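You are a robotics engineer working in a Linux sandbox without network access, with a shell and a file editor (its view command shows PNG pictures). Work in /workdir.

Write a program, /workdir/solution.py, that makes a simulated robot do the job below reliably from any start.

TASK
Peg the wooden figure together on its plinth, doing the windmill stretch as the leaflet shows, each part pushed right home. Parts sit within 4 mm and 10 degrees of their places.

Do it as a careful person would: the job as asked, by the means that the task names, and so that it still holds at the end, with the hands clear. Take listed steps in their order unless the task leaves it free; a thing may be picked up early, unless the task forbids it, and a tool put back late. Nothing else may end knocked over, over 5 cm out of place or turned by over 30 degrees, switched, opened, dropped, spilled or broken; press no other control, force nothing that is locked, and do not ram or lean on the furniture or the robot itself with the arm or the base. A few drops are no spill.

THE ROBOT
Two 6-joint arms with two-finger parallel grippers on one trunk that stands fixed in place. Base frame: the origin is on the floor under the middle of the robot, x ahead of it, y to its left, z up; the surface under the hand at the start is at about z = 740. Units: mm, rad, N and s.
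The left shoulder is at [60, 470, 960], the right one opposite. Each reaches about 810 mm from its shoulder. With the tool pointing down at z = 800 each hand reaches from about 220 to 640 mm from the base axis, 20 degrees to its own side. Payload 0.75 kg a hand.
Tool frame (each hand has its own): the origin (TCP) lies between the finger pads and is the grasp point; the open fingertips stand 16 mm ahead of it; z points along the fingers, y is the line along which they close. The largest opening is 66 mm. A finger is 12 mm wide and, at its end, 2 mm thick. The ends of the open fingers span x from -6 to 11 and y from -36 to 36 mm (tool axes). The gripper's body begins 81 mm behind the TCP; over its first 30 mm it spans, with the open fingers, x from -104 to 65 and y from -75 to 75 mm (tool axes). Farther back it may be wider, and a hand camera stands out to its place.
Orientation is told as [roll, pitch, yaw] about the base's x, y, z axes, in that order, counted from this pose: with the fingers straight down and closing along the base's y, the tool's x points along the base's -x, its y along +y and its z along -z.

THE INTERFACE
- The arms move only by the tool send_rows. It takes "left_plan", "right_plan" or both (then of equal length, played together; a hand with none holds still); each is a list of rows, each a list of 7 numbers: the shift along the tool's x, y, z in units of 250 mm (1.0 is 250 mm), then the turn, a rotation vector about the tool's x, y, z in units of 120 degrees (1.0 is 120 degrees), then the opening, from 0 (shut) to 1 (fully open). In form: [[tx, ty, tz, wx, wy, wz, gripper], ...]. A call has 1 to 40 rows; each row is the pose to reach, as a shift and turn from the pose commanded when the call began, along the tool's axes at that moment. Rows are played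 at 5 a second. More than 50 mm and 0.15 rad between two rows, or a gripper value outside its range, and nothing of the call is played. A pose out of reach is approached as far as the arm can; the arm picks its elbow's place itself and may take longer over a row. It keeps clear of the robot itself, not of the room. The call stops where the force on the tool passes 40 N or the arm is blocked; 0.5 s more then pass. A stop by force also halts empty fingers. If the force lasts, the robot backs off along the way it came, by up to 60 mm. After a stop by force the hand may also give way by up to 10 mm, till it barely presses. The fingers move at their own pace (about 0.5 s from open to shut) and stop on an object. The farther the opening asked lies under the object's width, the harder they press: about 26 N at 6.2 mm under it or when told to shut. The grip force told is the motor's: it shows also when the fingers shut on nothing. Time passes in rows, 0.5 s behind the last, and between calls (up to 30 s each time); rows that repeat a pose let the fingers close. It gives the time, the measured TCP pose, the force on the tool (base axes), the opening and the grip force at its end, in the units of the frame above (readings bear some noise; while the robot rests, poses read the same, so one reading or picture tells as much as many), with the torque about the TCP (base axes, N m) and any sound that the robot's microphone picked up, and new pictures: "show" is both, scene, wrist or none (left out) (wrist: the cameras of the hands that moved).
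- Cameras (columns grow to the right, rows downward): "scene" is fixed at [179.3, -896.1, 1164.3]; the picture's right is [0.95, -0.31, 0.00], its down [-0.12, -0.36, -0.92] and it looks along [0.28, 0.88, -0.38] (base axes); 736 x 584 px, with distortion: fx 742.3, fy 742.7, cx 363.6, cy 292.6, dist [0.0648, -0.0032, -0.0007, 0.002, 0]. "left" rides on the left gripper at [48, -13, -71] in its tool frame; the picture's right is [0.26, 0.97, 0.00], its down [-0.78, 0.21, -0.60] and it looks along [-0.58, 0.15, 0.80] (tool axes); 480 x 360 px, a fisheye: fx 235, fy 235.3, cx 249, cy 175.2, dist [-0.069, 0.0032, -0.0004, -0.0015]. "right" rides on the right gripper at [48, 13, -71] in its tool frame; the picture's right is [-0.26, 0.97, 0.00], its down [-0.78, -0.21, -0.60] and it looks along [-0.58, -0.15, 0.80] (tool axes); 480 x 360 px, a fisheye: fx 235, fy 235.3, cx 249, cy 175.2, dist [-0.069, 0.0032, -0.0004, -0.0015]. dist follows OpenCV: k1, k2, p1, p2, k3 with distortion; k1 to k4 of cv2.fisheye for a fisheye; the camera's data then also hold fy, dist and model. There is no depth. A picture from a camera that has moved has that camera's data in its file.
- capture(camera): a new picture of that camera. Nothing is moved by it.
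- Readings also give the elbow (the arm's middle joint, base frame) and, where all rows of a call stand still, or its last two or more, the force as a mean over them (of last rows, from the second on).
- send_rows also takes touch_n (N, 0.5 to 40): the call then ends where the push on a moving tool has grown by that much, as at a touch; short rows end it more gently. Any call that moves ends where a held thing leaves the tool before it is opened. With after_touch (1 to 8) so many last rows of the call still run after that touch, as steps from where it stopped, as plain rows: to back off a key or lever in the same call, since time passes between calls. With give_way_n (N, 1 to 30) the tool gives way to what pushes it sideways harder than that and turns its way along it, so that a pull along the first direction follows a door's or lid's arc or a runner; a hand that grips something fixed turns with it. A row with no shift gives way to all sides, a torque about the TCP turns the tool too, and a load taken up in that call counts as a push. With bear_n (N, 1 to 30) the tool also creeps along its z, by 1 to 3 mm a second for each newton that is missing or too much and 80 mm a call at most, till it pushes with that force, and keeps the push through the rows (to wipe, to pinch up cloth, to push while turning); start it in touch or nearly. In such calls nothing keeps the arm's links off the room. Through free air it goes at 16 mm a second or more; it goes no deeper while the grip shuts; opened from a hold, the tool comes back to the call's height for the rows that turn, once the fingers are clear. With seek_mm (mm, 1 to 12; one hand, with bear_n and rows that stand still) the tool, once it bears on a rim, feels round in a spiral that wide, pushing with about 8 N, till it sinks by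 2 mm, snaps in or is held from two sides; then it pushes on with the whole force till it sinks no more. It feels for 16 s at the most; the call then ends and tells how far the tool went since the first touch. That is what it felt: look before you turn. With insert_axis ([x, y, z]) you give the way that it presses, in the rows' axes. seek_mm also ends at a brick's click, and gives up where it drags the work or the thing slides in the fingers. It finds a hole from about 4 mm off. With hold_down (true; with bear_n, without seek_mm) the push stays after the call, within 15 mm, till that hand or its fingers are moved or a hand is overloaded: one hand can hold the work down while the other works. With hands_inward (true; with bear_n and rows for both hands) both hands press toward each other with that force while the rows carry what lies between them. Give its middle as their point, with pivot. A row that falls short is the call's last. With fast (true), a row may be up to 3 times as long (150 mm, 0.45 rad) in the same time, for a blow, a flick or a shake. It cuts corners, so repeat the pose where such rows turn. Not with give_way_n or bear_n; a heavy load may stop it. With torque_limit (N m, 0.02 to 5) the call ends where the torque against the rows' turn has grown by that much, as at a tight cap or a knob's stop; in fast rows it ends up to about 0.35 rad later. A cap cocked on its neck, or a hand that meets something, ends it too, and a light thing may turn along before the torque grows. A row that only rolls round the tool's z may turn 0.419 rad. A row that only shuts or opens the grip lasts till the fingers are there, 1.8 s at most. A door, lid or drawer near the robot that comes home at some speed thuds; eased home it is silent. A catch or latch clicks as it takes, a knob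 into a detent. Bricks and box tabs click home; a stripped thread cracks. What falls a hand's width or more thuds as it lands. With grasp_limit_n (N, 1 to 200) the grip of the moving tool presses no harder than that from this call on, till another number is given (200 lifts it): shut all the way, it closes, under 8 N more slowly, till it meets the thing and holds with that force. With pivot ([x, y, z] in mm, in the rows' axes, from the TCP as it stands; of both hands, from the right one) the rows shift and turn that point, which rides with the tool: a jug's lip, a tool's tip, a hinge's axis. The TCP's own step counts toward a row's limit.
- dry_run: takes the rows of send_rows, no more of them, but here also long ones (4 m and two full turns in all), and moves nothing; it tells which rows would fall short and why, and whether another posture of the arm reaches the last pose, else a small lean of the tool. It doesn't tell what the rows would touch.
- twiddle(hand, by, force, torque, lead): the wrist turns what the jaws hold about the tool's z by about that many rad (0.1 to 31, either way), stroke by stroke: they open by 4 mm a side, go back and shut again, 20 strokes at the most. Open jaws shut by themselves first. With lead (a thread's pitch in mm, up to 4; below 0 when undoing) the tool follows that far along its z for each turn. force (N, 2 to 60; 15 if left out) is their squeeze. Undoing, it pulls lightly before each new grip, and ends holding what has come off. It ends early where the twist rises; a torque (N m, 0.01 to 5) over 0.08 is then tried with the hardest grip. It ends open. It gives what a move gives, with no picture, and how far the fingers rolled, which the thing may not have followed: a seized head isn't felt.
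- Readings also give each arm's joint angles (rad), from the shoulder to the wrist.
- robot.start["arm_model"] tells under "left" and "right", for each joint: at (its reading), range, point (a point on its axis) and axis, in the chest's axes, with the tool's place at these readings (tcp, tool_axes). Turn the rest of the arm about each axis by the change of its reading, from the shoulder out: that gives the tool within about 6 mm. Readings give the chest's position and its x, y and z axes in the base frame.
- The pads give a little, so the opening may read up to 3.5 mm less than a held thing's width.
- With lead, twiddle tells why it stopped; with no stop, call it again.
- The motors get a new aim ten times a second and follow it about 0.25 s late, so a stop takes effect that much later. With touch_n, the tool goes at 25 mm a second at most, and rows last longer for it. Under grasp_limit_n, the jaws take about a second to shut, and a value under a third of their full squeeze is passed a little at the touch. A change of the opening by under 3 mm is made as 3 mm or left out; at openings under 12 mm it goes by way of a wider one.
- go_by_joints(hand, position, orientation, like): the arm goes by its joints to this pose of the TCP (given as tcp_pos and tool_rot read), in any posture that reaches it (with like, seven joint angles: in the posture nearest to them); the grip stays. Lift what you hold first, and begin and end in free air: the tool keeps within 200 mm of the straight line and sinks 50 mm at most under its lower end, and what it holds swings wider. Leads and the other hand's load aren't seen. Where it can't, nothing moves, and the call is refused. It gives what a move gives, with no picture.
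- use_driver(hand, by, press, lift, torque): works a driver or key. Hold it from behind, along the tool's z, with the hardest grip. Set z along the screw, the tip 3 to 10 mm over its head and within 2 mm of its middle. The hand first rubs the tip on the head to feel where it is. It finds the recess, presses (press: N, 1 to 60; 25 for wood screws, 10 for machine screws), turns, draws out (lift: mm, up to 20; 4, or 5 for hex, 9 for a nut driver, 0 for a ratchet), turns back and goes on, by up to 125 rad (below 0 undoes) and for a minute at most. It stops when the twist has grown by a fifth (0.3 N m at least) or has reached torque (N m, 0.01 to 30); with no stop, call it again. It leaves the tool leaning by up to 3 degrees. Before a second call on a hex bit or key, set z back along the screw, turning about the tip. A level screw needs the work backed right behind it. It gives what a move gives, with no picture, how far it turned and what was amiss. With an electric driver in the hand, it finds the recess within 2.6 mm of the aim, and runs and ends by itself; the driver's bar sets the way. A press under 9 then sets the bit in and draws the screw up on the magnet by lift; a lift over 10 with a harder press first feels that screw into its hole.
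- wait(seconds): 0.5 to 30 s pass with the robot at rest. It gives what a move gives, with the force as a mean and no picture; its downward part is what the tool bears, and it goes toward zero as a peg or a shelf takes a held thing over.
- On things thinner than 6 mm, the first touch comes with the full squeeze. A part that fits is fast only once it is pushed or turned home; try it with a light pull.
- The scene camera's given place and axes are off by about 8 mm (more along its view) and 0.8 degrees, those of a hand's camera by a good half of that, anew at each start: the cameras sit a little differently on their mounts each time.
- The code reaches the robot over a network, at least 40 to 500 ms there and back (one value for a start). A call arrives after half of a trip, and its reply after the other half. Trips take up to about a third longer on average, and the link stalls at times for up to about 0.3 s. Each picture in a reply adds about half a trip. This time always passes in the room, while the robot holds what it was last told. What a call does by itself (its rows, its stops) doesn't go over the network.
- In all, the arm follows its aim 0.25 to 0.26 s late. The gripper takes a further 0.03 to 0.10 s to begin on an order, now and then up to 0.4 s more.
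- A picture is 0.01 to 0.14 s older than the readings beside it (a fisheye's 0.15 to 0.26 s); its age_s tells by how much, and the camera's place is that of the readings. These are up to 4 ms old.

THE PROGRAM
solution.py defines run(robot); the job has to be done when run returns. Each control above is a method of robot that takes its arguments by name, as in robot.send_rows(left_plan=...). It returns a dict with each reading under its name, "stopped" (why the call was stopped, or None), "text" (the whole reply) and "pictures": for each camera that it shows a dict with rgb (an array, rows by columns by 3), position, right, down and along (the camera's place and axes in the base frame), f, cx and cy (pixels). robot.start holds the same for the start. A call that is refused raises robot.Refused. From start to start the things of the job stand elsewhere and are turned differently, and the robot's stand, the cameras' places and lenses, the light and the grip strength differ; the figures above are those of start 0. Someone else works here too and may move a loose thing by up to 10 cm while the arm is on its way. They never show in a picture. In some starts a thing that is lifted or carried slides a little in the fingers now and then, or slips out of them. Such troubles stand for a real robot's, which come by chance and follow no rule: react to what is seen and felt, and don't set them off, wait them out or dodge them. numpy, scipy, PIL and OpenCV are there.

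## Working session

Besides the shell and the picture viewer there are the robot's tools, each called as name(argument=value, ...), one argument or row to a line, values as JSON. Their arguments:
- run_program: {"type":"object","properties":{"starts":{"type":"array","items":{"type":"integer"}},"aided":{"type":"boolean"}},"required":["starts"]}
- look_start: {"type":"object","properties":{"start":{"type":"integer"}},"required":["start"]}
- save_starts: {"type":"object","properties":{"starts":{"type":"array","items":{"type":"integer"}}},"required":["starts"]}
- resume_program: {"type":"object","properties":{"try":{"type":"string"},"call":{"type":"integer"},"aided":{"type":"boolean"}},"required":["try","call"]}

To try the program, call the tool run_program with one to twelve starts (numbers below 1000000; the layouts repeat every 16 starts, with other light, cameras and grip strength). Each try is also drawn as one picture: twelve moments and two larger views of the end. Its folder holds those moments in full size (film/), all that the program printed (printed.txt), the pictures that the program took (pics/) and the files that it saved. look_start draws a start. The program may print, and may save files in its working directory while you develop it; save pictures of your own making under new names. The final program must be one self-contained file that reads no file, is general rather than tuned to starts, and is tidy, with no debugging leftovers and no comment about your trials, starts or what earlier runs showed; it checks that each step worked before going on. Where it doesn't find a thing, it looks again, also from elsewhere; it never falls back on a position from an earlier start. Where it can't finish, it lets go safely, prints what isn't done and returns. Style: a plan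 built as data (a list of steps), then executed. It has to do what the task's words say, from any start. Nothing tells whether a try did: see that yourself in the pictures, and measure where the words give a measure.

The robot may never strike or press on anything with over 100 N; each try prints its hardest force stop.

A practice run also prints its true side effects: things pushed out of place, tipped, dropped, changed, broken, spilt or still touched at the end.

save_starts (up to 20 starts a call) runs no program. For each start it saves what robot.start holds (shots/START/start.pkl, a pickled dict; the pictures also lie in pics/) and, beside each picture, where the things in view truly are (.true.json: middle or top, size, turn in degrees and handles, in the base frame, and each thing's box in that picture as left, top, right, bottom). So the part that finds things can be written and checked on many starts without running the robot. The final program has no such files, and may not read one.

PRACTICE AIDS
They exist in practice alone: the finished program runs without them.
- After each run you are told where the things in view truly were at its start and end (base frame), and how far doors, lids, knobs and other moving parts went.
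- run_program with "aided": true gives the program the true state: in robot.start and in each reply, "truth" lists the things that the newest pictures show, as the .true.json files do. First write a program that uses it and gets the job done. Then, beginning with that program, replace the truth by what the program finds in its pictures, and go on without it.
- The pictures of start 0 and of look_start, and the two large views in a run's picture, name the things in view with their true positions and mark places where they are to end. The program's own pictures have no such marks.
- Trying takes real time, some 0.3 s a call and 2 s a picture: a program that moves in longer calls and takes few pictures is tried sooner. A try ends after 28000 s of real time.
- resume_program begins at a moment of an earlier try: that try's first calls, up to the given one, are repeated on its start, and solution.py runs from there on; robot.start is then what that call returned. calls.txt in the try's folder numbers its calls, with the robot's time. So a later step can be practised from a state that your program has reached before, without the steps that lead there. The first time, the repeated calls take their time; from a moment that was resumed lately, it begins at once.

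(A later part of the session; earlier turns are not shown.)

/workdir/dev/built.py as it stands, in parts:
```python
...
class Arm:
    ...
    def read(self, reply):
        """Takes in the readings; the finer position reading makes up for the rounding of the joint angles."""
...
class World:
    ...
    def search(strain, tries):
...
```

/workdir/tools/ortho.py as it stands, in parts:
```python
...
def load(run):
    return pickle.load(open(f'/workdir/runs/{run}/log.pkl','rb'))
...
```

```bash
cd /workdir && grep -E "TROUBLE|STOP|== |INSPECT|PUT AWAY|find |plan " runs/056_start223/notes.txt | cut -c1-200 | sed -n 1,140p
```

```text
[19]    find trunk 1.52 7 views [550.5  49.9 806.9] tilt 0 true [548  50 807] yaw0 tilt0 foot749
[19]    find hip block 1.54 7 views [ 537.8 -277.1  771. ] tilt 0 true [ 536 -274  771] yaw177 tilt0 foot749
[19]    find pegged arm 1.58 7 views [601.5 140.3 821. ] tilt 0 true [600 140 821] yaw0 tilt0 foot749
[19]    find wristband arm 1.32 7 views [ 611.8 -382.6  812.4] tilt 0 true [ 610 -380  813] yaw0 tilt0 foot749
[19]    find thigh 1.39 7 views [651.8 136.6 789. ] tilt 0 true [651 137 789] yaw1 tilt0 foot749
[19]    find thigh 0.74 7 views [ 487.1 -502.   753.5] tilt 96 true [ 405 -240  789] yaw-73 tilt0 foot749
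[19]    find shin 1.36 7 views [ 332.8 -173.5  784.6] tilt 0 true [ 331 -168  787] yaw-23 tilt0 foot749
[19]    find shin 1.35 7 views [436.6  32.3 786.9] tilt 0 true [435  32 787] yaw-2 tilt0 foot749
[19]    find head 1.54 7 views [ 625.6 -129.3  779.4] tilt 0 true [ 623 -127  780] yaw80 tilt0 foot749
[19]    find shoe 1.16 7 views [361.4  93.4 765.9] tilt 0 true [360  94 766] yaw95 tilt0 foot749
[19]    find shoe 1.12 7 views [ 426.5 -419.   768.3] tilt 8 true [ 423 -417  766] yaw88 tilt0 foot749
[19]    find thigh 0.79 7 views [ 485.6 -502.9  753.2] tilt 96 true [ 405 -240  789] yaw-73 tilt0 foot749
[21]    find thigh 0.65 8 views [ 488.7 -507.9  751.9] tilt 94 true [ 405 -240  789] yaw-73 tilt0 foot749
[23]    find thigh 0.90 9 views [ 406.7 -245.3  788.8] tilt 0 true [ 405 -240  789] yaw-73 tilt0 foot749
[25]    find thigh 0.96 10 views [ 406.2 -244.8  788.8] tilt 0 true [ 405 -240  789] yaw-73 tilt0 foot749
[28]    find thigh 1.05 11 views [ 405.6 -244.5  788.5] tilt 0 true [ 405 -240  789] yaw-73 tilt0 foot749
[28]    find shoe 1.16 11 views [ 422.5 -420.9  765.5] tilt 0 true [ 423 -417  766] yaw88 tilt0 foot749
[29]    plan trunk 43 2 legs 1s
[29]    plan thigh 30 2 legs 1s
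[29]    plan thigh 30 2 legs 1s
[29] == take head right tilt 30  at (2, 0, 23) t=84 -> [395.  -8. 748.]
[60] == take shoe right tilt 15 flip at (-1, 0, 13) t=143 -> seat
[103] == take shoe left tilt 0  at (-2, 0, 12) t=216 -> [368.   57.3 748.1]
[139] == take shoe right tilt 45  at (1, 0, 14) t=274 -> seat
[199] == take shin right tilt 45  at (3, 0, 43) t=354 -> seat
[240] INSPECT
[246] == take shin right tilt 30  at (2, 0, 43) t=433 -> seat
[300] INSPECT
[306]    plan thigh 31 2 legs 1s
[306] == take thigh right tilt 45  at (3, 0, 45) t=518 -> seat
[348] INSPECT
[354]    plan thigh inf 0 legs 1s
[354] == take pegged arm left tilt 30  at (2, 0, 111) t=594 -> [454.  -27.1 748.1]
[396] == take thigh left tilt 45  at (3, 0, 45) t=656 -> [353.3  92.9 748.3]
[428] == take thigh right tilt 30  at (2, 0, 45) t=708 -> seat
[473] == take hip block right tilt 20  at (0, 1, 15) t=778 -> seat
[543] == take pegged arm right tilt 60  at (3, 0, 64) t=869 -> seat
[584] == take trunk left tilt 55  at (25, 0, 51) t=928 -> [341.6  18.6 755.7]
[627] == take trunk right tilt 55  at (25, 0, 51) t=999 -> seat
[645]    STOP stopped in row 6 (right hand): the held thing left the tool; the commanded pose is now the measured one
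[645] TROUBLE the right arm stopped: stopped in row 6 (right hand): the held thing left the tool; the commanded pose is now the measured one
[650] INSPECT
[656]    find trunk 0.55 3 views [498.7  17.4 818.2] tilt 130 true [498  15 785] yaw248 tilt72 foot721
[656]    find trunk 0.61 3 views [485.4   4.  803.5] tilt 175 true [498  15 785] yaw248 tilt72 foot721
[658]    find trunk 1.29 4 views [496.9  12.  785. ] tilt 73 true [498  15 785] yaw248 tilt72 foot721
[658]    plan trunk inf 0 legs 1s
[658] == take trunk left tilt 50  at (-1, 1, 117) t=1073 -> any
[673] PUT AWAY
[674]    STOP stopped in row 27 (left hand): the held thing left the tool; the commanded pose is now the measured one
[674] TROUBLE the left arm stopped: stopped in row 27 (left hand): the held thing left the tool; the commanded pose is now the measured one
[678]    find trunk 0.96 1 views [452.8  67.9 790.2] tilt 61 true [458  67 789] yaw4 tilt29 foot696
[678]    find trunk 1.22 1 views [457.6  60.9 784.8] tilt 29 true [458  67 789] yaw4 tilt29 foot696
[678] == take trunk left tilt 45  at (26, 0, 52) t=1123 -> [341.7  18.6 755.8]
[715] == take trunk right tilt 55  at (25, 0, 51) t=1179 -> seat
[733]    STOP stopped in row 7 (right hand): the held thing left the tool; the commanded pose is now the measured one
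[733] TROUBLE the right arm stopped: stopped in row 7 (right hand): the held thing left the tool; the commanded pose is now the measured one
[738] INSPECT
[744]    find trunk 0.66 3 views [396.8  17.7 800.2] tilt 28 true [399  24 795] yaw41 tilt163 foot714
[744]    find trunk 0.89 3 views [382.6   2.7 790. ] tilt 102 true [399  24 795] yaw41 tilt163 foot714
[746]    find trunk 1.33 4 views [396.5  21.7 794.5] tilt 163 true [399  24 795] yaw41 tilt163 foot714
[746]    plan trunk inf 0 legs 1s
[746] == take trunk left tilt 140  at (23, 0, 75) t=1250 -> any
[762] PUT AWAY
[775]    STOP stopped in row 3 (left hand): the held thing left the tool; the commanded pose is now the measured one
[775] TROUBLE the left arm stopped: stopped in row 3 (left hand): the held thing left the tool; the commanded pose is now the measured one
[780] PUT AWAY
[803] TROUBLE the trunk is not where it should be
[805]    find trunk 0.97 1 views [550.2  55.4 780.4] tilt 29 true [546  69 789] yaw-70 tilt29 foot697
[805]    find trunk 1.01 1 views [549.4  58.5 781.9] tilt 29 true [546  69 789] yaw-70 tilt29 foot697
[807]    find trunk 0.63 2 views [539.9  78.4 800.4] tilt 171 true [546  69 789] yaw-70 tilt29 foot697
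[809]    find trunk 1.34 3 views [544.8  66.5 788. ] tilt 29 true [546  69 789] yaw-70 tilt29 foot697
[809] == take trunk left tilt 55  at (25, 0, 51) t=1407 -> [341.7  18.6 755.7]
[826]    STOP stopped in row 30 (left hand): the held thing left the tool; the commanded pose is now the measured one
[826] TROUBLE the left arm stopped: stopped in row 30 (left hand): the held thing left the tool; the commanded pose is now the measured one
[830]    find trunk 0.81 1 views [395.  104.8 800.2] tilt 167 true [413 121 783] yaw109 tilt92 foot723
[830]    find trunk 0.74 1 views [377.9  76.1 787.4] tilt 35 true [413 121 783] yaw109 tilt92 foot723
[832]    find trunk 1.39 2 views [411.2 119.5 782.2] tilt 92 true [413 121 783] yaw109 tilt92 foot723
[832]    plan trunk inf 0 legs 1s
[832] == take trunk left tilt 90  at (1, -3, 116) t=1452 -> any
[864] PUT AWAY
[882]    find head 1.20 1 views [318.3 -65.3 768.1] tilt 108 true [320 -63 768] yaw-31 tilt104 foot732
[882]    plan trunk 31 2 legs 1s
[882] == take trunk left tilt 45  at (26, 0, 52) t=1537 -> [330.3  -7.1 755.8]
[899]    STOP stopped in row 22 (left hand): the held thing left the tool; the commanded pose is now the measured one
[899] TROUBLE the left arm stopped: stopped in row 22 (left hand): the held thing left the tool; the commanded pose is now the measured one
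[903]    find trunk 1.01 1 views [360.3 149.7 831.7] tilt 105 true [373 105 795] yaw-67 tilt163 foot713
[903]    find trunk 1.01 1 views [360.8 148.2 831.5] tilt 106 true [373 105 795] yaw-67 tilt163 foot713
[905]    find trunk 1.43 2 views [371.3 104.2 795.5] tilt 164 true [373 105 795] yaw-67 tilt163 foot713
[905]    plan trunk inf 0 legs 1s
[905] == take trunk left tilt 150  at (24, 0, 73) t=1585 -> any
[927] PUT AWAY
[946] TROUBLE the trunk is not where it should be
[948]    find trunk 0.52 1 views [440.5  56.6 790. ] tilt 37 true [437  51 789] yaw259 tilt29 foot696
[948]    find trunk 0.32 1 views [422.5  98.  833. ] tilt 83 true [437  51 789] yaw259 tilt29 foot696
[950]    find trunk 0.72 2 views [426.8  85.9 818.2] tilt 51 true [437  51 789] yaw259 tilt29 foot696
[953]    find trunk 0.62 3 views [427.6  42.5 791.3] tilt 108 true [437  51 789] yaw259 tilt29 foot696
[955]    find trunk 1.31 4 views [435.3  48.8 787.4] tilt 30 true [437  51 789] yaw259 tilt29 foot696
[955] == take trunk left tilt 35  at (26, 0, 54) t=1694 -> [341.9  18.6 755.8]
[988] TROUBLE the left arm cannot reach that far
[993] PUT AWAY
[994]    STOP stopped in row 4 (left hand): the held thing left the tool; the commanded pose is now the measured one
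[994] TROUBLE the left arm stopped: stopped in row 4 (left hand): the held thing left the tool; the commanded pose is now the measured one
[998]    find trunk 1.16 1 views [431.6 131.6 787.5] tilt 167 true [432 139 792] yaw56 tilt168 foot715
[998]    plan trunk inf 0 legs 1s
[998] == take trunk left tilt 130  at (23, 0, 77) t=1798 -> any
[1021]    STOP stopped in row 8 (left hand): the held thing left the tool; the commanded pose is now the measured one
[1021] TROUBLE the left arm stopped: stopped in row 8 (left hand): the held thing left the tool; the commanded pose is now the measured one
[1022] PUT AWAY
[1033]    STOP stopped in row 5 (left hand): the force on the tool passed its limit at 40 N (the readings are from after the stop); the commanded pose is now the measured one
[1033] TROUBLE the left arm stopped: stopped in row 5 (left hand): the force on the tool passed its limit at 40 N (the readings are from after the stop); the commanded pose is now the measured one
[1034] PUT AWAY
[1044]    STOP stopped in row 5 (left hand): the force on the tool passed its limit at 45 N (the readings are from after the stop); the commanded pose is now the measured one
[1044] TROUBLE the left arm stopped: stopped in row 5 (left hand): the force on the tool passed its limit at 45 N (the readings are from after the stop); the commanded pose is now the measured one
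[1045] TROUBLE no trunk is to be seen
[1046] PUT AWAY
[1056]    STOP stopped in row 5 (left hand): the force on the tool passed its limit at 41 N (the readings are from after the stop); the commanded pose is now the measured one
[1056] TROUBLE the left arm stopped: stopped in row 5 (left hand): the force on the tool passed its limit at 41 N (the readings are from after the stop); the commanded pose is now the measured one
[1057] PUT AWAY
[1067]    STOP stopped in row 5 (left hand): the force on the tool passed its limit at 41 N (the readings are from after the stop); the commanded pose is now the measured one
[1067] TROUBLE the left arm stopped: stopped in row 5 (left hand): the force on the tool passed its limit at 41 N (the readings are from after the stop); the commanded pose is now the measured one
[1068] TROUBLE no trunk is to be seen
[1069] PUT AWAY
[1079]    STOP stopped in row 5 (left hand): the force on the tool passed its limit at 40 N (the readings are from after the stop); the commanded pose is now the measured one
[1079] TROUBLE the left arm stopped: stopped in row 5 (left hand): the force on the tool passed its limit at 40 N (the readings are from after the stop); the commanded pose is now the measured one
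[1080] PUT AWAY
[1090]    STOP stopped in row 5 (left hand): the force on the tool passed its limit at 40 N (the readings are from after the stop); the commanded pose is now the measured one
[1090] TROUBLE the left arm stopped: stopped in row 5 (left hand): the force on the tool passed its limit at 40 N (the readings are from after the stop); the commanded pose is now the measured one
[1091] TROUBLE no trunk is to be seen
[1092] PUT AWAY
[1102]    STOP stopped in row 5 (left hand): the force on the tool passed its limit at 42 N (the readings are from after the stop); the commanded pose is now the measured one
[1102] TROUBLE the left arm stopped: stopped in row 5 (left hand): the force on the tool passed its limit at 42 N (the readings are from after the stop); the commanded pose is now the measured one
[1103] PUT AWAY
[1113]    STOP stopped in row 5 (left hand): the force on the tool passed its limit at 42 N (the readings are from after the stop); the commanded pose is now the measured one
[1113] TROUBLE the left arm stopped: stopped in row 5 (left hand): the force on the tool passed its limit at 42 N (the readings are from after the stop); the commanded pose is now the measured one
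[1114] TROUBLE no trunk is to be seen
[1115] PUT AWAY
[1125]    STOP stopped in row 5 (left hand): the force on the tool passed its limit at 42 N (the readings are from after the stop); the commanded pose is now the measured one
[1125] TROUBLE the left arm stopped: stopped in row 5 (left hand): the force on the tool passed its limit at 42 N (the readings are from after the stop); the commanded pose is now the measured one
[1126] PUT AWAY
[1136]    STOP stopped in row 5 (left hand): the force on the tool passed its limit at 41 N (the readings are from after the stop); the commanded pose is now the measured one
```

View /workdir/runs/056_start223/film.png

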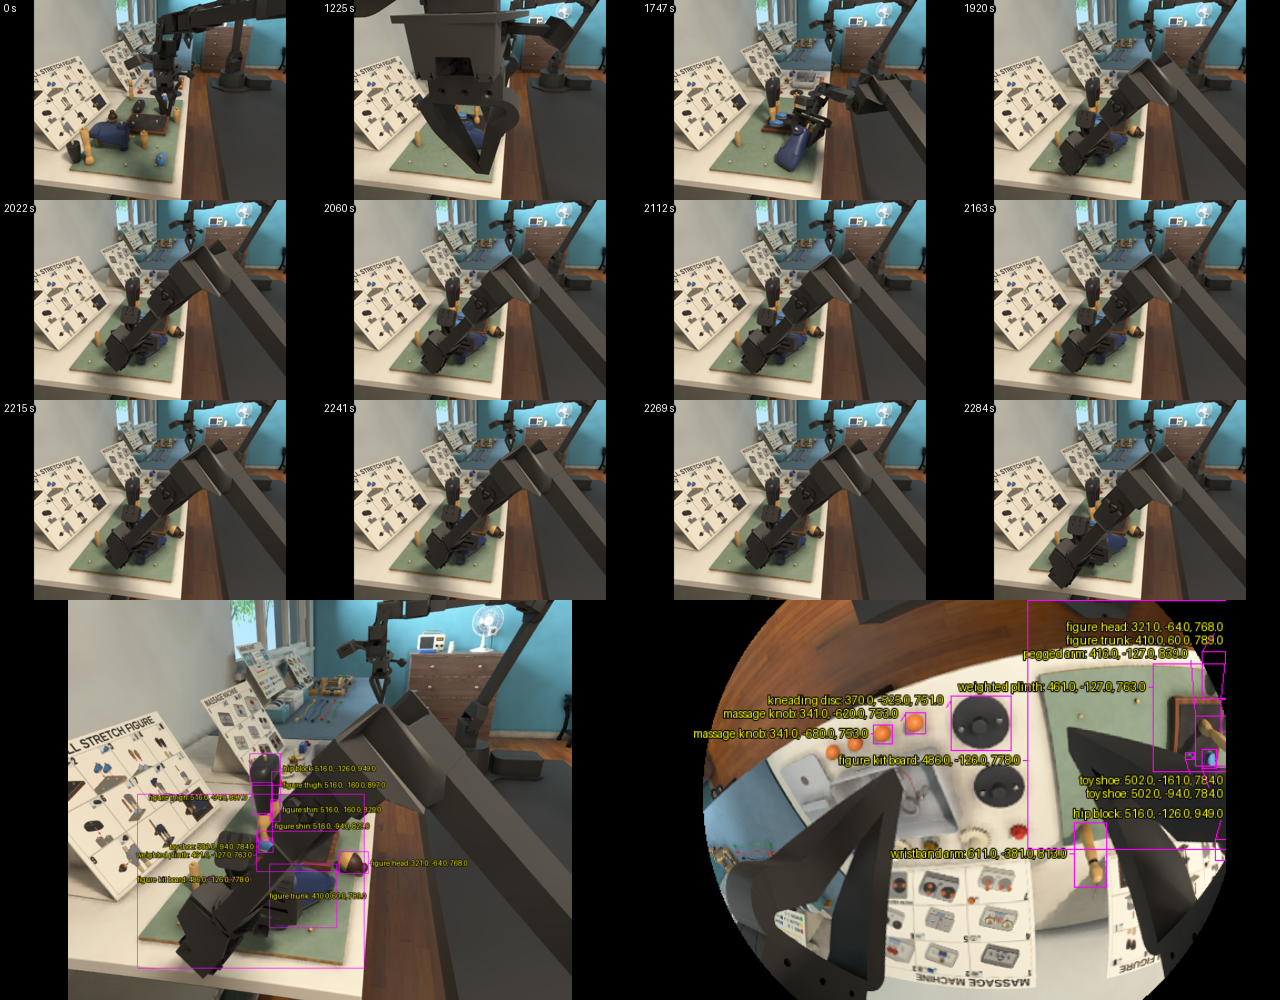

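```bash
cd /workdir && for d in runs/056_*; do echo $d $(grep "holds" $d/notes.txt | awk '{print $3, $6}' | tr -d ']' | tr '\n' ';' | cut -c1-260); done; awk -v a=584 -v b=646 '{n=substr($1,2)+0} n>=a&&n<=b' runs/056_start223/notes.txt | cut -c1-220 | grep -v "inch"
```

```text
runs/056_start191 41.0 33.1;28.4 32.5;28.4 33.6;28.1 33.1;6.5 33.0;28.4 32.8;28.4 33.0;29.2 32.7;37.4 32.6;6.5 32.8;37.4 33.1;46.8 33.3;20.9 32.8;64.8 32.8;64.4 33.2;19.1 32.9;41.0 32.6;
runs/056_start193 27.6 32.9;6.4 33.4;27.6 33.1;6.4 33.0;6.4 33.4;28.0 33.4;28.6 33.0;28.4 33.2;37.6 33.0;37.4 32.8;46.8 32.4;24.0 33.7;64.6 32.8;64.4 32.8;19.4 33.4;41.0 32.7;40.8 33.0;
runs/056_start195 7.0 31.3;28.4 30.8;27.7 31.2;29.0 31.1;28.6 31.2;37.6 31.0;38.0 30.7;37.8 30.5;47.0 31.3;24.1 31.1;64.6 30.4;64.8 30.7;19.3 30.9;41.2 30.9;
runs/056_start198 27.9 32.9;28.3 32.1;27.9 33.0;28.3 33.1;28.6 33.1;37.8 33.1;37.6 32.9;37.8 33.2;6.9 32.8;46.8 32.6;20.8 33.0;64.5 32.9;65.1 33.1;19.1 33.0;40.9 33.0;
runs/056_start201 28.2 33.0;28.6 33.0;28.5 32.6;6.6 32.9;28.6 32.8;37.0 32.8;38.2 32.6;6.9 32.9;46.9 33.2;20.6 33.1;64.6 32.4;64.6 33.3;19.5 33.5;41.1 33.1;
runs/056_start204 28.5 33.0;27.8 33.4;6.4 33.1;27.8 32.9;28.3 32.7;29.2 32.9;28.5 32.5;37.7 32.9;6.4 32.6;37.7 32.9;6.9 32.7;46.7 33.1;20.7 33.2;64.9 32.7;64.4 33.3;19.1 32.9;40.9 32.7;
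runs/056_start207 40.8 31.6;28.1 31.2;28.9 31.2;28.1 30.9;28.6 30.8;28.9 31.3;37.4 30.5;6.8 31.2;37.2 30.6;46.8 30.8;46.8 31.1;20.8 30.5;64.5 31.3;64.7 30.6;19.5 31.2;41.1 31.1;
runs/056_start223 41.2 22.0;28.3 21.5;29.1 22.1;28.7 22.3;29.3 21.8;29.4 21.9;37.6 21.8;24.1 21.7;38.2 22.4;38.2 21.9;46.9 22.4;20.7 22.3;64.8 21.5;64.8 22.3;7.4 22.2;65.0 22.2;64.8 22.0;63.8 21.9;64.8 21.5;7.4 22.0;64.4 22.2;64.2 21.9;65.4 21.9;63.3 22.0;
[584]    look    
[584] == take trunk left tilt 55  at (25, 0, 51) t=928 -> [341.6  18.6 755.7]
[587]    look 156/186 trunk mid[547.5  47.9 806.6] tilt0.1 true [548  50 807] yaw0 tilt0 foot749 
[589]    look 141/188 trunk mid[547.2  48.  806.6] tilt0.2 true [548  50 807] yaw0 tilt0 foot749 
[591]    look 123/169 trunk mid[547.1  48.  806.6] tilt0.2 true [548  50 807] yaw0 tilt0 foot749 
[593]    look 100/150 trunk mid[547.3  48.1 806.6] tilt0.2 true [548  50 807] yaw0 tilt0 foot749 
[595]    look 74/139 trunk mid[547.3  48.1 806.6] tilt0.2 true [549  50 807] yaw0 tilt0 foot749 
[597]    look 99/146 trunk mid[547.4  48.1 806.6] tilt0.2 true [549  50 807] yaw0 tilt0 foot749 
[599]    look 91/141 trunk mid[547.5  48.2 806.6] tilt0.2 true [549  50 807] yaw0 tilt0 foot749 
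[602]    look 84/138 trunk mid[547.7  48.5 806.6] grip[ 0.5  0.6  0.4 -0.6 -0.1  0.2] true [549  50 807] yaw0 tilt0 foot749 
[602]    holds 64.8 grip [21.7, 21.5]
[607]    look 87/138 trunk mid[546.5  45.3 838.4] grip[ 0.4  0.4  0.4 -0.4 -0.   0.1] true [548  47 839] yaw5 tilt4 foot776 
[607]  - bring
[610]    look 83/138 62/95 trunk mid[374.4  72.3 822.5] rel[-15.6  -1.1  29.7  -0.9   0.   -0.6] grip[ 0.2  0.2  0.2 -0.2 -0.   0.2] true [376  74 823] yaw60 tilt28 foot732 
[613]    look 78/138 71/94 trunk mid[373.1  72.9 801. ] rel[-6.2  0.1 11.4 -0.1 -0.6  0.9] grip[ 0.2  0.3  0.2 -0.2  0.2  0.2] true [375  74 802] yaw61 tilt29 foot709 
[615]    look 78/139 70/94 trunk mid[373.2  73.  801. ] rel[-6.2  0.1 11.4 -0.  -0.6  0.8] grip[ 0.2  0.3  0.1 -0.2  0.2  0.2] true [375  74 802] yaw61 tilt29 foot709 
[620]    LOWER (2, -1, -3) -> 0.2 [0.4 0.4] F [ 1.6 -5.7 11.1] trunk mid[373.4  73.6 788.1] rel[ 0.4  0.3  0.5  0.1  0.4 -0.7] grip[ 0.2  0.3  0.1 -0.2  0.2  0.2]
[620]  - let go
[625]    plinth [ 0.3 -0.8  0.3  0.  -0.  -0.1] true [ 460 -126  763] yaw0 tilt0 foot749
[626]    look 136/163 trunk mid[373.4  72.9 788.2] rel[-0.9  0.2  0.2  0.4 -0.4 -0.3] true [375  74 789] yaw60 tilt29 foot696 
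[627]    look    
[627] == take trunk right tilt 55  at (25, 0, 51) t=999 -> seat
[630]    look 165/189 trunk mid[373.8  72.9 788.2] tilt29.2 true [375  74 789] yaw60 tilt29 foot696 
[632]    look 160/184 trunk mid[373.7  72.7 788.2] tilt29.2 true [375  74 789] yaw60 tilt29 foot696 
[634]    look 136/170 trunk mid[373.6  72.6 788.1] tilt29.3 true [375  74 789] yaw60 tilt29 foot696 
[636]    look 83/125 trunk mid[373.6  72.6 788.2] tilt29.3 true [375  74 789] yaw60 tilt29 foot696 
[639]    look 83/121 trunk mid[373.8  72.5 788.2] grip[ 0.5 -0.4 -0.9  0.2  0.2 -0.2] true [375  75 789] yaw60 tilt29 foot697 
[639]    holds 64.8 grip [21.7, 22.3]
[644]    look 90/120 trunk mid[377.5  74.5 822. ] grip[ 0.5 -0.2 -0.9  0.1  0.1 -0. ] true [379  77 823] yaw59 tilt34 foot727 
[644]  - bring
[645]    STOP stopped in row 6 (right hand): the held thing left the tool; the commanded pose is now the measured one
[645] TROUBLE the right arm stopped: stopped in row 6 (right hand): the held thing left the tool; the commanded pose is now the measured one
```

```bash
cd /workdir && awk -v a=998 -v b=1047 '{n=substr($1,2)+0} n>=a&&n<=b' runs/056_start223/notes.txt | cut -c1-230
```

```text
[998]    look    
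[998]    find trunk 1.16 1 views [431.6 131.6 787.5] tilt 167 true [432 139 792] yaw56 tilt168 foot715
[998]    plan trunk inf 0 legs 1s
[998] == take trunk left tilt 130  at (23, 0, 77) t=1798 -> any
[1000]    look 99/124 trunk mid[428.9 135.7 791.8] tilt167.5 true [432 139 792] yaw56 tilt168 foot715 
[1002]    look 77/110 trunk mid[429.1 136.  792.5] tilt167.5 true [432 139 792] yaw56 tilt168 foot715 
[1004]    look 69/131 trunk mid[429.2 136.2 792.7] tilt167.5 true [432 139 792] yaw56 tilt168 foot715 
[1005]    inch [-1.   0.2 -2.5  0.2 -0.4  0.4] dq [ -2.8   0.6  22.2  -2.8 -25.1   5. ] ov0.0
[1006]    look 60/106 trunk mid[429.3 136.2 792.8] tilt167.5 true [432 139 792] yaw56 tilt168 foot715 
[1008]    look 61/88 trunk mid[429.2 136.2 792.7] tilt167.5 true [432 139 792] yaw56 tilt168 foot715 
[1009]    inch [ 0.8 -1.   1.1 -0.1 -0.4  0.6] dq [ -1.8  -0.4   5.6  -5.1 -13.1  -6. ] ov0.0
[1010]    look 49/78 trunk mid[429.2 136.2 792.7] tilt167.5 true [432 139 792] yaw56 tilt168 foot715 
[1011]    inch [ 0.3  0.6 -0.6  0.3 -0.7  0.2] dq [-1.3 -0.3  3.7  9.1 -4.3  2. ] ov0.0
[1012]    look 34/57 trunk mid[429.2 136.2 792.7] tilt167.5 true [432 139 792] yaw56 tilt168 foot715 
[1015]    look 38/59 trunk mid[428.3 136.9 792.8] grip[ 0.6  0.4 -1.2 -0.2  0.7  0.4] true [431 139 792] yaw56 tilt168 foot715 
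[1015]    holds 63.3 grip [21.8, 22.0]
[1016]    inch [ 0.4 -0.4 -0.2 -0.   0.  -0.5] dq [ -0.9  -0.6 -10.1   5.   13.1  -2. ] ov0.0
[1017]    inch [-0.1 -0.8 -0.6 -0.1  0.8 -0.6] dq [  0.8   0.3 -10.   -1.7  20.8  -9. ] ov0.0
[1018]    inch [ 0.1 -0.9 -0.7 -0.4  1.3 -1.2] dq [  1.7   0.1 -14.6   0.2  25.4  -1. ] ov0.0
[1019]    inch [-3.7  2.3 -9.1  0.4  1.2 -0.3] dq [ -0.3 -45.1  39.3   8.5  -6.5 -25. ] ov0.0
[1020]    look 8/58 trunk mid[425.3 139.5 815.3] grip[ 0.5  0.2 -1.  -0.1  0.1 -0. ] true [423 136 811] yaw55 tilt149 foot714 
[1020]    REFIT 0.38
[1020]    look 24/64 trunk mid[420.6 135.6 811.6] grip[ 25.1   2.4  16.9   0.2 -20.4   1.4] true [423 136 811] yaw55 tilt149 foot714 
[1021]    STOP stopped in row 8 (left hand): the held thing left the tool; the commanded pose is now the measured one
[1021] TROUBLE the left arm stopped: stopped in row 8 (left hand): the held thing left the tool; the commanded pose is now the measured one
[1022] PUT AWAY
[1022]  - bring
[1026]    look 0/47 0/0 trunk mid[412.3  53.7 821.9] rel[-17.4  -1.4  29.7   0.4   0.3  -0.2] grip[ 25.1   2.4  16.9   0.2 -20.4   1.4] true [410  51 794] yaw259 tilt23 foot706 
[1026]    REFIT 0.21
[1029]    look 3/45 0/0 trunk mid[413.2  44.5 822.5] rel[-5.5  2.4 31.7 -3.9  0.2 -1.8] grip[ 25.5   0.7  18.5   0.1 -20.5   1.3] true [410  48 791] yaw255 tilt27 foot697 
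[1029]    REFIT 0.05
[1032]    look 3/42 0/0 trunk mid[414.   44.4 821.9] rel[-4.7  3.3 30.8 -4.4 -0.1 -1.5] grip[ 25.6   0.6  18.6  -0.1 -20.9   0.9] true [409  48 791] yaw254 tilt28 foot696 
[1032]    REFIT 0.12
[1033]    STOP stopped in row 5 (left hand): the force on the tool passed its limit at 40 N (the readings are from after the stop); the commanded pose is now the measured one
[1033] TROUBLE the left arm stopped: stopped in row 5 (left hand): the force on the tool passed its limit at 40 N (the readings are from after the stop); the commanded pose is now the measured one
[1034] PUT AWAY
[1034]  - bring
[1037]    look 5/42 0/0 trunk mid[411.4  52.7 821.4] rel[-15.9  -1.9  29.5   0.   -0.2   0.3] grip[ 25.7  -0.6  19.5  -0.3 -21.    0.9] true [406  57 790] yaw252 tilt29 foot694 
[1037]    REFIT 0.12
[1040]    look 0/43 0/0 trunk mid[416.6  50.7 821.5] rel[-11.1   4.3  27.7  -3.6   0.5  -1.7] grip[ 25.7  -0.5  19.5  -0.3 -21.    0.9] true [410  57 790] yaw251 tilt29 foot693 
[1040]    REFIT 0.06
[1043]    look 4/40 0/0 trunk mid[420.8  49.7 821.7] rel[-10.7   8.2  27.8  -4.    0.6  -1.4] grip[ 25.7  -0.7  19.7  -0.5 -21.4   0.4] true [412  56 790] yaw250 tilt29 foot693 
[1043]    REFIT 0.07
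[1044]    STOP stopped in row 5 (left hand): the force on the tool passed its limit at 45 N (the readings are from after the stop); the commanded pose is now the measured one
[1044] TROUBLE the left arm stopped: stopped in row 5 (left hand): the force on the tool passed its limit at 45 N (the readings are from after the stop); the commanded pose is now the measured one
[1045]    look    
[1045] TROUBLE no trunk is to be seen
[1046] PUT AWAY
[1046]  - bring
```

```bash
cd /workdir && cat > tools/gripstats.py <<'EOF'
import re,glob,numpy as np,os
rows=[]
for d in sorted(glob.glob('/workdir/runs/*')):
    f=d+'/notes.txt'
    if not os.path.exists(f): continue
    t=open(f).read()
    if 'INJECT' in t: continue
    g=[float(x) for x in re.findall(r'holds [\d.]+ grip \[[\d.]+, ([\d.]+)\]',t)]
    if len(g)<3: continue
    cur=None; takes={}; slips={}
    for l in t.split('\n'):
        m=re.search(r'== take (\D+?) (left|right)',l)
        if m: cur=m[1]; takes[cur]=takes.get(cur,0)+1
        if 'TROUBLE' in l and ('left the tool' in l or 'left the fingers' in l): slips[cur]=slips.get(cur,0)+1
    rows.append((np.median(g),os.path.basename(d),takes.get('trunk',0),slips))
for r in sorted(rows,key=lambda r:r[0]): print('%.1f'%r[0],*r[1:])
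EOF
python3 tools/gripstats.py
```

```text
20.9 053_start1073 2 {}
21.8 033_start63 2 {'hip block': 1}
22.0 056_start223 12 {'trunk': 8}
23.1 028_start36 3 {}
24.7 028_start32 2 {}
24.9 044_start137 2 {}
24.9 046_start147 3 {}
25.1 032_start32 2 {}
25.9 053_start1056 2 {}
26.8 036_start75 2 {}
26.9 033_start58 3 {}
27.0 033_start54 2 {}
27.0 033_start62 2 {'shoe': 1}
27.1 036_start72 2 {}
27.1 053_start2024 1 {}
28.2 036_start91 3 {'trunk': 1, 'wristband arm': 1}
28.6 033_start49 1 {}
28.9 028_start39 3 {}
28.9 046_start151 2 {}
29.0 036_start78 2 {}
29.1 044_start139 1 {}
29.1 046_start145 4 {'trunk': 1}
29.1 053_start2028 2 {}
29.1 042_start79 8 {'trunk': 2}
29.9 033_start57 2 {}
30.0 046_start148 2 {'wristband arm': 1}
30.0 046_start159 2 {}
30.2 036_start67 0 {'shoe': 1}
30.9 044_start142 2 {'hip block': 1}
30.9 056_start195 2 {}
31.1 056_start207 2 {'hip block': 1}
31.2 028_start38 1 {}
31.9 053_start1068 2 {'shoe': 1, 'hip block': 1, 'head': 1}
31.9 054_start176 2 {}
32.0 044_start140 2 {'hip block': 1}
32.0 046_start146 1 {}
32.0 054_start181 3 {'trunk': 1}
32.2 054_start187 1 {}
32.6 027_start18 1 {}
32.8 044_start128 2 {}
32.8 044_start129 2 {}
32.8 046_start152 1 {}
32.8 036_start77 1 {}
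32.9 028_start40 2 {}
32.9 032_start34 1 {}
32.9 033_start59 0 {}
32.9 036_start68 2 {}
32.9 044_start134 4 {}
32.9 044_start135 2 {}
32.9 053_start2017 4 {'trunk': 1}
32.9 054_start180 2 {}
32.9 054_start184 1 {}
32.9 056_start191 2 {'shoe': 1}
32.9 056_start204 2 {}
33.0 028_start33 4 {}
33.0 054_start186 2 {}
33.0 056_start201 2 {}
33.0 033_start51 2 {'shoe': 1, 'shin': 1, 'hip block': 1}
33.0 036_start65 3 {}
33.0 044_start131 2 {}
33.0 044_start133 1 {}
33.0 046_start150 2 {'shoe': 1}
33.0 053_start163 2 {'shoe': 1, 'hip block': 1}
33.0 053_start2041 2 {'hip block': 1}
33.0 054_start178 1 {}
33.0 054_start183 2 {}
33.0 056_start193 2 {'shoe': 2, 'head': 1}
33.0 056_start198 2 {}
33.0 033_start60 2 {}
33.0 054_start190 3 {'trunk': 1}
33.1 018_start37 3 {}
33.1 020_start18 3 {}
33.1 028_start34 1 {}
33.1 046_start157 1 {'shoe': 2}
33.1 053_start2019 2 {}
33.1 054_start191 2 {}
33.2 046_start154 2 {}
33.2 033_start53 3 {}
```

```bash
cd /workdir && cat tools/rowsq.py; cat dev/arm.py; python3 - <<'EOF'
import pickle,numpy as np
np.set_printoptions(precision=3,suppress=True,linewidth=200)
L=pickle.load(open('/workdir/runs/056_start223/log.pkl','rb'))
for n in (645,733,826,899,994):
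    name,k,r=L[n]; h='right' if 'right_plan' in k else 'left'
    p=L[n-1][2]; 
    print(n,name,len(k[h+'_plan']),r['stopped'][:40],r[h+'_tcp_pos'],r[h+'_gripper_width'],r[h+'_wrist_force'])
    print([ (t['centre'],t['tilt']) for t in r.get('truth',[]) if 'trunk' in t['name']])
    print(np.array(k[h+'_plan'])[:10]*[250,250,250,120,120,120,1])
EOF
```

```text
"""rowsq.py RUN CALL [n]: joint aims of a call (assuming commanded = measured at its start)."""
import sys; sys.path[:0]=['/workdir/dev']
from harness import *
np.set_printoptions(precision=3)
L=pickle.load(open(f'/workdir/runs/{sys.argv[1]}/log.pkl','rb')); n=int(sys.argv[2]); N=int(sys.argv[3]) if len(sys.argv)>3 else 8
name,k,r=L[n]; hand=[h for h in ('left','right') if h+'_plan' in k][0]
prev=[x[2] for x in L[:n] if hand+'_joint angles' in x[2]][-1]
Q=lambda r:np.delete(r[hand+'_joint angles'],2)*JOINT_SIGNS[hand]
q0=Q(prev); T0=linkage(q0)[0]; print('from',q0,'ov',overload(q0,'trunk').round(2),np.array(prev[hand+'_tcp_pos']),prev[hand+'_wrist_force'])
for row in k[hand+'_plan'][:N]:
    T=T0@frame(np.array(row[:3])*250,turn(np.array(row[3:6])*np.radians(120))); q=linkage_angles(T); print('    ',q-q0,'ov',overload(q,'trunk').round(2),(T[:3,3]-T0[:3,3]).round())
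print('end ',Q(r)-q0,np.array(r[hand+'_tcp_pos'])-prev[hand+'_tcp_pos'],r[hand+'_wrist_force'],r['stopped'] and r['stopped'][:20],len(k[hand+'_plan']))
from belief import *

# ---------------------------------------------------------------- the arms

UPPER_ARM, UPPER_ARM_BEND, FOREARM, HAND_LENGTH = 305.85, 0.196, 300.0, 199.74
FULL_OPENING, EMPTY = 66.0, 3.0
JOINT_SIGNS = {'left': np.array([-1, 1, 1, -1, 1, -1]), 'right': np.ones(6)}
# One posture family, kept off the straight elbow and the straight wrist.
JOINT_LOW, JOINT_HIGH = np.array([[-2.9, -1.3, 0.58, -2.85, 0.25, -2.9], [2.9, 1.15, 2.85, 2.85, 2.05, 2.9]])
# How far friction lets each joint trail its aim.
PLAY = np.array([0.002, 0.018, 0.007, 0.0025, 0.003, 0.003])
# How hard each joint pushes, in N mm for each radian that it trails.
STIFFNESS = np.array([130, 250, 300, 38, 85, 10]) * 1000.0
# The weight moment, in N m, above which the shoulder hardly lifts.
LIFT_LIMIT = 11.3


def linkage(q):
    """Tool frame, elbow, wrist and joint axes for joint angles, counted from the shoulder."""
    q = np.moveaxis(np.asarray(q, float), -1, 0)
    waist = rot_z(q[0])
    elbow = (waist @ rot_y(q[1] + UPPER_ARM_BEND))[..., 2] * UPPER_ARM
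    forearm = waist @ rot_y(q[1] + q[2]) @ rot_z(q[3])
    wrist = elbow + forearm[..., 2] * FOREARM
    R = forearm @ rot_y(q[4]) @ rot_z(q[5])
    axes = [waist[..., 2], waist[..., 1], waist[..., 1], forearm[..., 2], forearm[..., 1], R[..., 2]]
    return frame(wrist + R[..., 2] * HAND_LENGTH, R), elbow, wrist, axes


def linkage_angles(tool):
    """The joint angles that give these tool frames, counted from the shoulder; NaN out of reach."""
    x, y, z = np.moveaxis(tool[..., :3, 3] - tool[..., :3, 2] * HAND_LENGTH, -1, 0)
    far = np.sqrt(x * x + y * y + z * z)
    with np.errstate(invalid='ignore'):
        rise = np.arccos((UPPER_ARM ** 2 + far ** 2 - FOREARM ** 2) / (2 * UPPER_ARM * far))
        bend = np.arccos((far ** 2 - UPPER_ARM ** 2 - FOREARM ** 2) / (2 * UPPER_ARM * FOREARM))
    waist, shoulder = np.arctan2(y, x), np.arctan2(np.hypot(x, y), z) - rise - UPPER_ARM_BEND
    elbow = bend + UPPER_ARM_BEND
    M = np.swapaxes(rot_z(waist) @ rot_y(shoulder + elbow), -1, -2) @ tool[..., :3, :3]
    return np.stack([waist, shoulder, elbow, np.arctan2(M[..., 1, 2], M[..., 0, 2]),
                     np.arccos(np.clip(M[..., 2, 2], -1, 1)), np.arctan2(M[..., 2, 1], -M[..., 2, 0])], -1)


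def joint_slopes(q):
    """How each joint nudges the tool."""
    tool, elbow, wrist, axes = linkage(q)
    points = np.array([np.zeros(3), np.zeros(3), elbow, elbow, wrist, wrist])
    return np.c_[np.cross(axes, tool[:3, 3] - points), axes].T


def joint_margin(q):
    """How far the joints stay inside their range; negative outside it or out of reach."""
    return np.nan_to_num(np.minimum(q - JOINT_LOW, JOINT_HIGH - q), nan=-9).min(-1)


def overload(q, kind):
    """By how much the arm's weight, with such a part in the hand, passes what the shoulder lifts."""
    mass, slope = MASSES.get(kind, 0.05), q[..., 1] + q[..., 2]
    hand = np.sin(slope) * np.cos(q[..., 4]) + np.cos(slope) * np.sin(q[..., 4]) * np.cos(q[..., 3])
    moment = ((2.275 + mass) * UPPER_ARM * np.sin(q[..., 1] + UPPER_ARM_BEND) + (1.416 + mass) * FOREARM * np.sin(slope)
              + (0.428 + mass) * HAND_LENGTH * hand)
    return np.maximum(0, 9.81e-3 * moment - LIFT_LIMIT)


def stride(a, b):
    """The way from one frame to another, in millimetres of shift and radians of turn."""
    step = gap(b, a)
    return np.linalg.norm(step[:3]), np.linalg.norm(step[3:])


def subdivided(path, mm, rad):
    """The joint path after its first point, in steps of at most this much shift and turn of the tool."""
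    steps = []
    for a, b in zip(path[:-1], path[1:]):
        tools = linkage(np.linspace(a, b, 7))[0]
        shift, angle = 6 * np.max([stride(*pair) for pair in zip(tools[:-1], tools[1:])], 0)
        count = int(np.ceil(max(shift / mm, angle / rad, np.abs(b - a).max() / (1.5 * rad), 1e-6)))
        steps.extend(np.linspace(a, b, count + 1)[1:])
    return np.array(steps)


def balls_in(x, y, z, radius):
    """Balls that fill a box."""
    spans = [np.linspace(a + radius, b - radius, int(np.ceil((b - a - 2 * radius) / (1.3 * radius))) + 1)
             for a, b in (x, y, z)]
    centres = np.stack(np.meshgrid(*spans), -1).reshape(-1, 3)
    return np.c_[centres, np.full(len(centres), 1.15 * radius)]


def thinned(points, spacing):
    return points[np.unique(np.rint(points / spacing), axis=0, return_index=True)[1]]


PALM = np.concatenate([balls_in((-24, 26), (-76, 76), (-100, -74), 13),
                       balls_in((24, 64), (-24, 24), (-90, -68), 11),
                       balls_in((-104, 20), (-24, 24), (-137, -89), 24),
                       balls_in((-32, 32), (-32, 32), (-225, -120), 32)])
FINGER = thinned(SHAPES['finger +'].points, 7)


def hand_balls(opening):
    finger = np.c_[FINGER + (0, opening / 2, 0), np.zeros(len(FINGER))]
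    return np.concatenate([PALM, finger, finger * (1, -1, 1, 1)])


class Arm:
    """An arm with what is known of its errors: joint zeros, the shoulder's shift and lean, and a local rest."""

    LASTING = np.array([0.02, 0.02, 0.02, 0.045, 0.045, 0.045, 6, 6, 6, 0.008, 0.008])
    LOCAL = doubt(0.8, 0.002)

    def __init__(self, belief, hand, start):
        self.belief, self.hand = belief, hand
        self.side = 1 if hand == 'left' else -1
        self.shoulder = start['chest position'] + np.array(start['arm_model'][hand]['point'][1])
        self.errors, self.slack = np.zeros(17), np.zeros(6)
        self.slots = belief.enrol(self, np.r_[self.LASTING, self.LOCAL])
        self.fingers = [Thing(belief, kind, np.eye(4), carrier=self) for kind in ('finger +', 'finger -')]
        self.q, self.parked, self.opening_asked = None, None, FULL_OPENING
        # The part in the fingers, and what it still stands on.
        self.held = self.taken_from = None
        self.read(start)
        told = shifted(linkage(self.q)[0], self.shoulder)
        self.camera = Thing(belief, 'camera', inverse(told) @ told_pose(start['pictures'][hand]), doubt(3, 0.007), self)

    def read(self, reply):
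        """Takes in the readings; the finer position reading makes up for the rounding of the joint angles."""
        q = np.delete(reply[self.hand + '_joint angles'], 2) * JOINT_SIGNS[self.hand]
        miss = reply[self.hand + '_tcp_pos'] - self.shoulder - linkage(q)[0][:3, 3]
        J = joint_slopes(q)[:3]
        q = q + J.T @ np.linalg.solve(J @ J.T + 150 ** 2 * np.eye(3), miss)
        if self.q is not None:
            shift, angle = stride(linkage(self.q)[0], linkage(q)[0])
            share = np.exp(-(shift + 200 * angle) / 150)
            self.errors[11:] *= share
            self.belief.fade(slice(self.slots.stop - 6, self.slots.stop), share,
                             self.LOCAL * np.sqrt(1.02 - share ** 2))
        self.q, self.opening = q, reply[self.hand + '_gripper_width']
        self.force = np.array(reply.get(self.hand + '_mean force', reply[self.hand + '_wrist_force']))
        for finger, side in zip(self.fingers, (1, -1)):
            finger.place = frame([0, side * self.opening / 2, 0])
        self.correct(0)

    def correct(self, step):
        self.errors += step
        self.base = frame(self.shoulder + self.errors[6:9], turn([*self.errors[9:11], 0]))
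        self.pose = self.pose_at(self.q)

    def jacobian(self):
        J = np.zeros((6, len(self.belief.covariance)))
        whole = lever(self.pose[:3, 3] - self.base[:3, 3])
        J[:, self.slots] = np.c_[joint_slopes(self.q + self.errors[:6]), whole[:, :5], np.eye(6)]
        return J

    def pose_at(self, q):
        return nudged(self.base @ linkage(q + self.errors[:6])[0], self.errors[11:])

    def joints_for(self, tool):
        return linkage_angles(inverse(self.base) @ nudged(tool, -self.errors[11:])) - self.errors[:6]

    def joints_near(self, tool, shoulder, stiffness=15):
        """The posture with this shoulder angle that comes nearest to a tool frame, above all at the load's hole."""
        at = np.zeros(3) if self.held is None else carry(self.held.place, mouth_of(self.held.kind))
        q = np.r_[self.q[0], shoulder, self.q[2:]]
        for _ in range(4):
            pose = self.pose_at(q)
            weights = doubt(1, stiffness)[:, None] * lever(tool[:3, :3] @ at)
            J = weights @ joint_slopes(q + self.errors[:6]) * (1, 0, 1, 1, 1, 1)
            q = q + np.linalg.solve(J.T @ J + 10 ** 2 * np.eye(6), J.T @ weights @ gap(tool, pose))
        return q

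    def balls(self, q, opening):
        """Centres and radii of balls that cover the hand and the links, for each posture."""
        _, elbow, wrist, _ = linkage(q + self.errors[:6])
        t = np.linspace(0, 1, 8)[:, None]
        links = np.concatenate([wrist[:, None] * (1 - t) + elbow[:, None] * t, elbow[:, None] * t], 1)
        hand = hand_balls(opening)
        return (np.concatenate([carry(self.base, links), carry(self.pose_at(q), hand[:, :3])], 1),
                np.r_[np.full(16, 42.0), hand[:, 3]])

    def aims(self, path):
        """The aims that lead the joints along a path in spite of their play, the present aim first."""
        at, aims = self.q, [self.q + self.slack]
        for q in path:
            moves = np.abs(q - at) > 0.0006
            self.slack = np.where(moves, PLAY * np.sign(q - at), self.slack)
            at = np.where(moves, q, at)
            aims.append(at + self.slack)
        return np.array(aims)

    def strain(self, force):
        """How far the joints' aims must lead for the tool to push with this force."""
        return joint_slopes(self.q)[:3].T @ force / STIFFNESS

    def rows(self, start, aims):
        steps = inverse(linkage(start)[0]) @ linkage(aims)[0]
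        return [[*(step[:3, 3] / 250), *(turn_of(step) / np.radians(120)), self.opening_asked / FULL_OPENING]
                for step in steps]
645 send_rows 22 stopped in row 6 (right hand): the held  [406.7, -11.0, 931.7] 0.0 [-0.6, -1.7, -0.4]
[([498.0, 15.0, 785.0], 72)]
[[  -0.693   -9.285  -24.151    2.821   -0.304    2.974    0.   ]
 [  -0.441  -19.216  -42.42     5.707   -0.654    6.039    0.   ]
 [   0.126  -29.31   -61.092    8.636   -1.286    9.175    0.   ]
 [   1.011  -39.513  -80.168   11.584   -2.209   12.374    0.   ]
 [   2.22   -49.768  -99.643   14.532   -3.429   15.629    0.   ]
 [   3.759  -60.016 -119.515   17.456   -4.952   18.932    0.   ]
 [   5.639  -70.197 -139.772   20.334   -6.78    22.274    0.   ]
 [   7.87   -80.252 -160.403   23.144   -8.917   25.645    0.   ]
 [  10.465  -90.121 -181.39    25.862  -11.364   29.033    0.   ]
 [  13.439  -99.743 -202.714   28.466  -14.12    32.429    0.   ]]
733 send_rows 25 stopped in row 7 (right hand): the held  [413.9, 36.4, 954.4] 0.0 [1.3, 1.6, -1.4]
[([398.0, 25.0, 795.0], 163)]
[[ -14.491   -2.912  -26.381    2.598   -1.929    1.084    0.   ]
 [ -22.712   -9.185  -44.277    5.362   -3.058    2.251    0.   ]
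 [ -30.864  -15.711  -62.966    8.176   -4.412    3.571    0.   ]
 [ -38.895  -22.431  -82.492   11.018   -5.995    5.044    0.   ]
 [ -46.746  -29.286 -102.894   13.869   -7.815    6.668    0.   ]
 [ -54.346  -36.217 -124.203   16.71    -9.873    8.439    0.   ]
 [ -61.618  -43.165 -146.44    19.521  -12.173   10.354    0.   ]
 [ -61.618  -43.165 -146.44    19.521  -12.173   10.354    0.   ]
 [ -39.974  -61.081 -149.661   24.048  -11.013   13.783    0.   ]
 [ -23.369  -75.573 -158.09    28.347  -11.21    16.87     0.   ]]
826 send_rows 40 stopped in row 30 (left hand): the held  [412.3, 44.0, 866.5] 0.0 [0.6, -2.1, -1.9]
[([419.0, 102.0, 793.0], 123)]
[[-22.651 -11.96   -0.599   0.99   -4.1    -2.585   0.   ]
 [-42.511 -22.042  -2.745   2.096  -7.721  -5.274   0.   ]
 [-42.511 -22.042  -2.745   2.096  -7.721  -5.274   0.   ]
 [-48.73  -10.888  -8.69   -1.637  -7.772  -0.638   0.   ]
 [-56.006  -0.322 -15.616  -5.218  -7.926   3.439   0.   ]
 [-63.774  10.085 -23.449  -8.839  -8.036   7.48    0.   ]
 [-63.774  10.085 -23.449  -8.839  -8.036   7.48    0.   ]
 [-60.723  -0.241 -20.308  -7.582  -6.286   2.438   0.   ]
 [-58.373  -9.581 -17.732  -6.826  -4.684  -2.293   0.   ]
 [-55.812 -18.634 -15.48   -6.328  -3.02   -7.054   0.   ]]
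899 send_rows 40 stopped in row 22 (left hand): the held  [403.3, 65.3, 879.1] 0.0 [3.4, -2.8, 1.4]
[([373.0, 105.0, 795.0], 163)]
[[   0.288  -20.33     5.662    5.526   -3.203   -0.868    0.   ]
 [  -2.876  -37.167    6.098   10.24    -6.387   -1.414    0.   ]
 [  -6.52   -53.384    4.587   14.837   -9.75    -1.801    0.   ]
 [ -10.433  -68.845    1.185   19.306  -13.286   -2.027    0.   ]
 [ -14.404  -83.434   -4.027   23.634  -16.991   -2.09     0.   ]
 [ -18.218  -97.062  -10.941   27.809  -20.86    -1.987    0.   ]
 [ -21.667 -109.663  -19.429   31.819  -24.887   -1.715    0.   ]
 [ -21.667 -109.663  -19.429   31.819  -24.887   -1.715    0.   ]
 [ -31.445 -103.849  -27.345   30.412  -20.266   -5.491    0.   ]
 [ -36.872 -103.3    -26.366   30.351  -16.331   -9.982    0.   ]]
994 send_rows 40 stopped in row 4 (left hand): the held t [399.4, 66.2, 853.6] 0.0 [0.1, -0.5, -0.7]
[([432.0, 139.0, 792.0], 168)]
[[-14.811 -12.001  16.003   2.039  -5.465   1.046   0.   ]
 [-30.551 -23.669  25.764   4.271 -10.715   2.032   0.   ]
 [-30.551 -23.669  25.764   4.271 -10.715   2.032   0.   ]
 [-32.446 -11.217  30.361   2.723 -14.693  -0.324   0.   ]
 [-35.377  -0.649  35.607   1.584 -18.639  -2.453   0.   ]
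 [-38.645   9.721  39.921   0.792 -22.687  -4.596   0.   ]
 [-42.165  19.864  43.329   0.355 -26.815  -6.746   0.   ]
 [-42.165  19.864  43.329   0.355 -26.815  -6.746   0.   ]
 [-51.481  11.154  42.219  -1.092 -21.107  -4.565   0.   ]
 [-55.066   5.539  44.268  -2.264 -16.357  -2.161   0.   ]]
```

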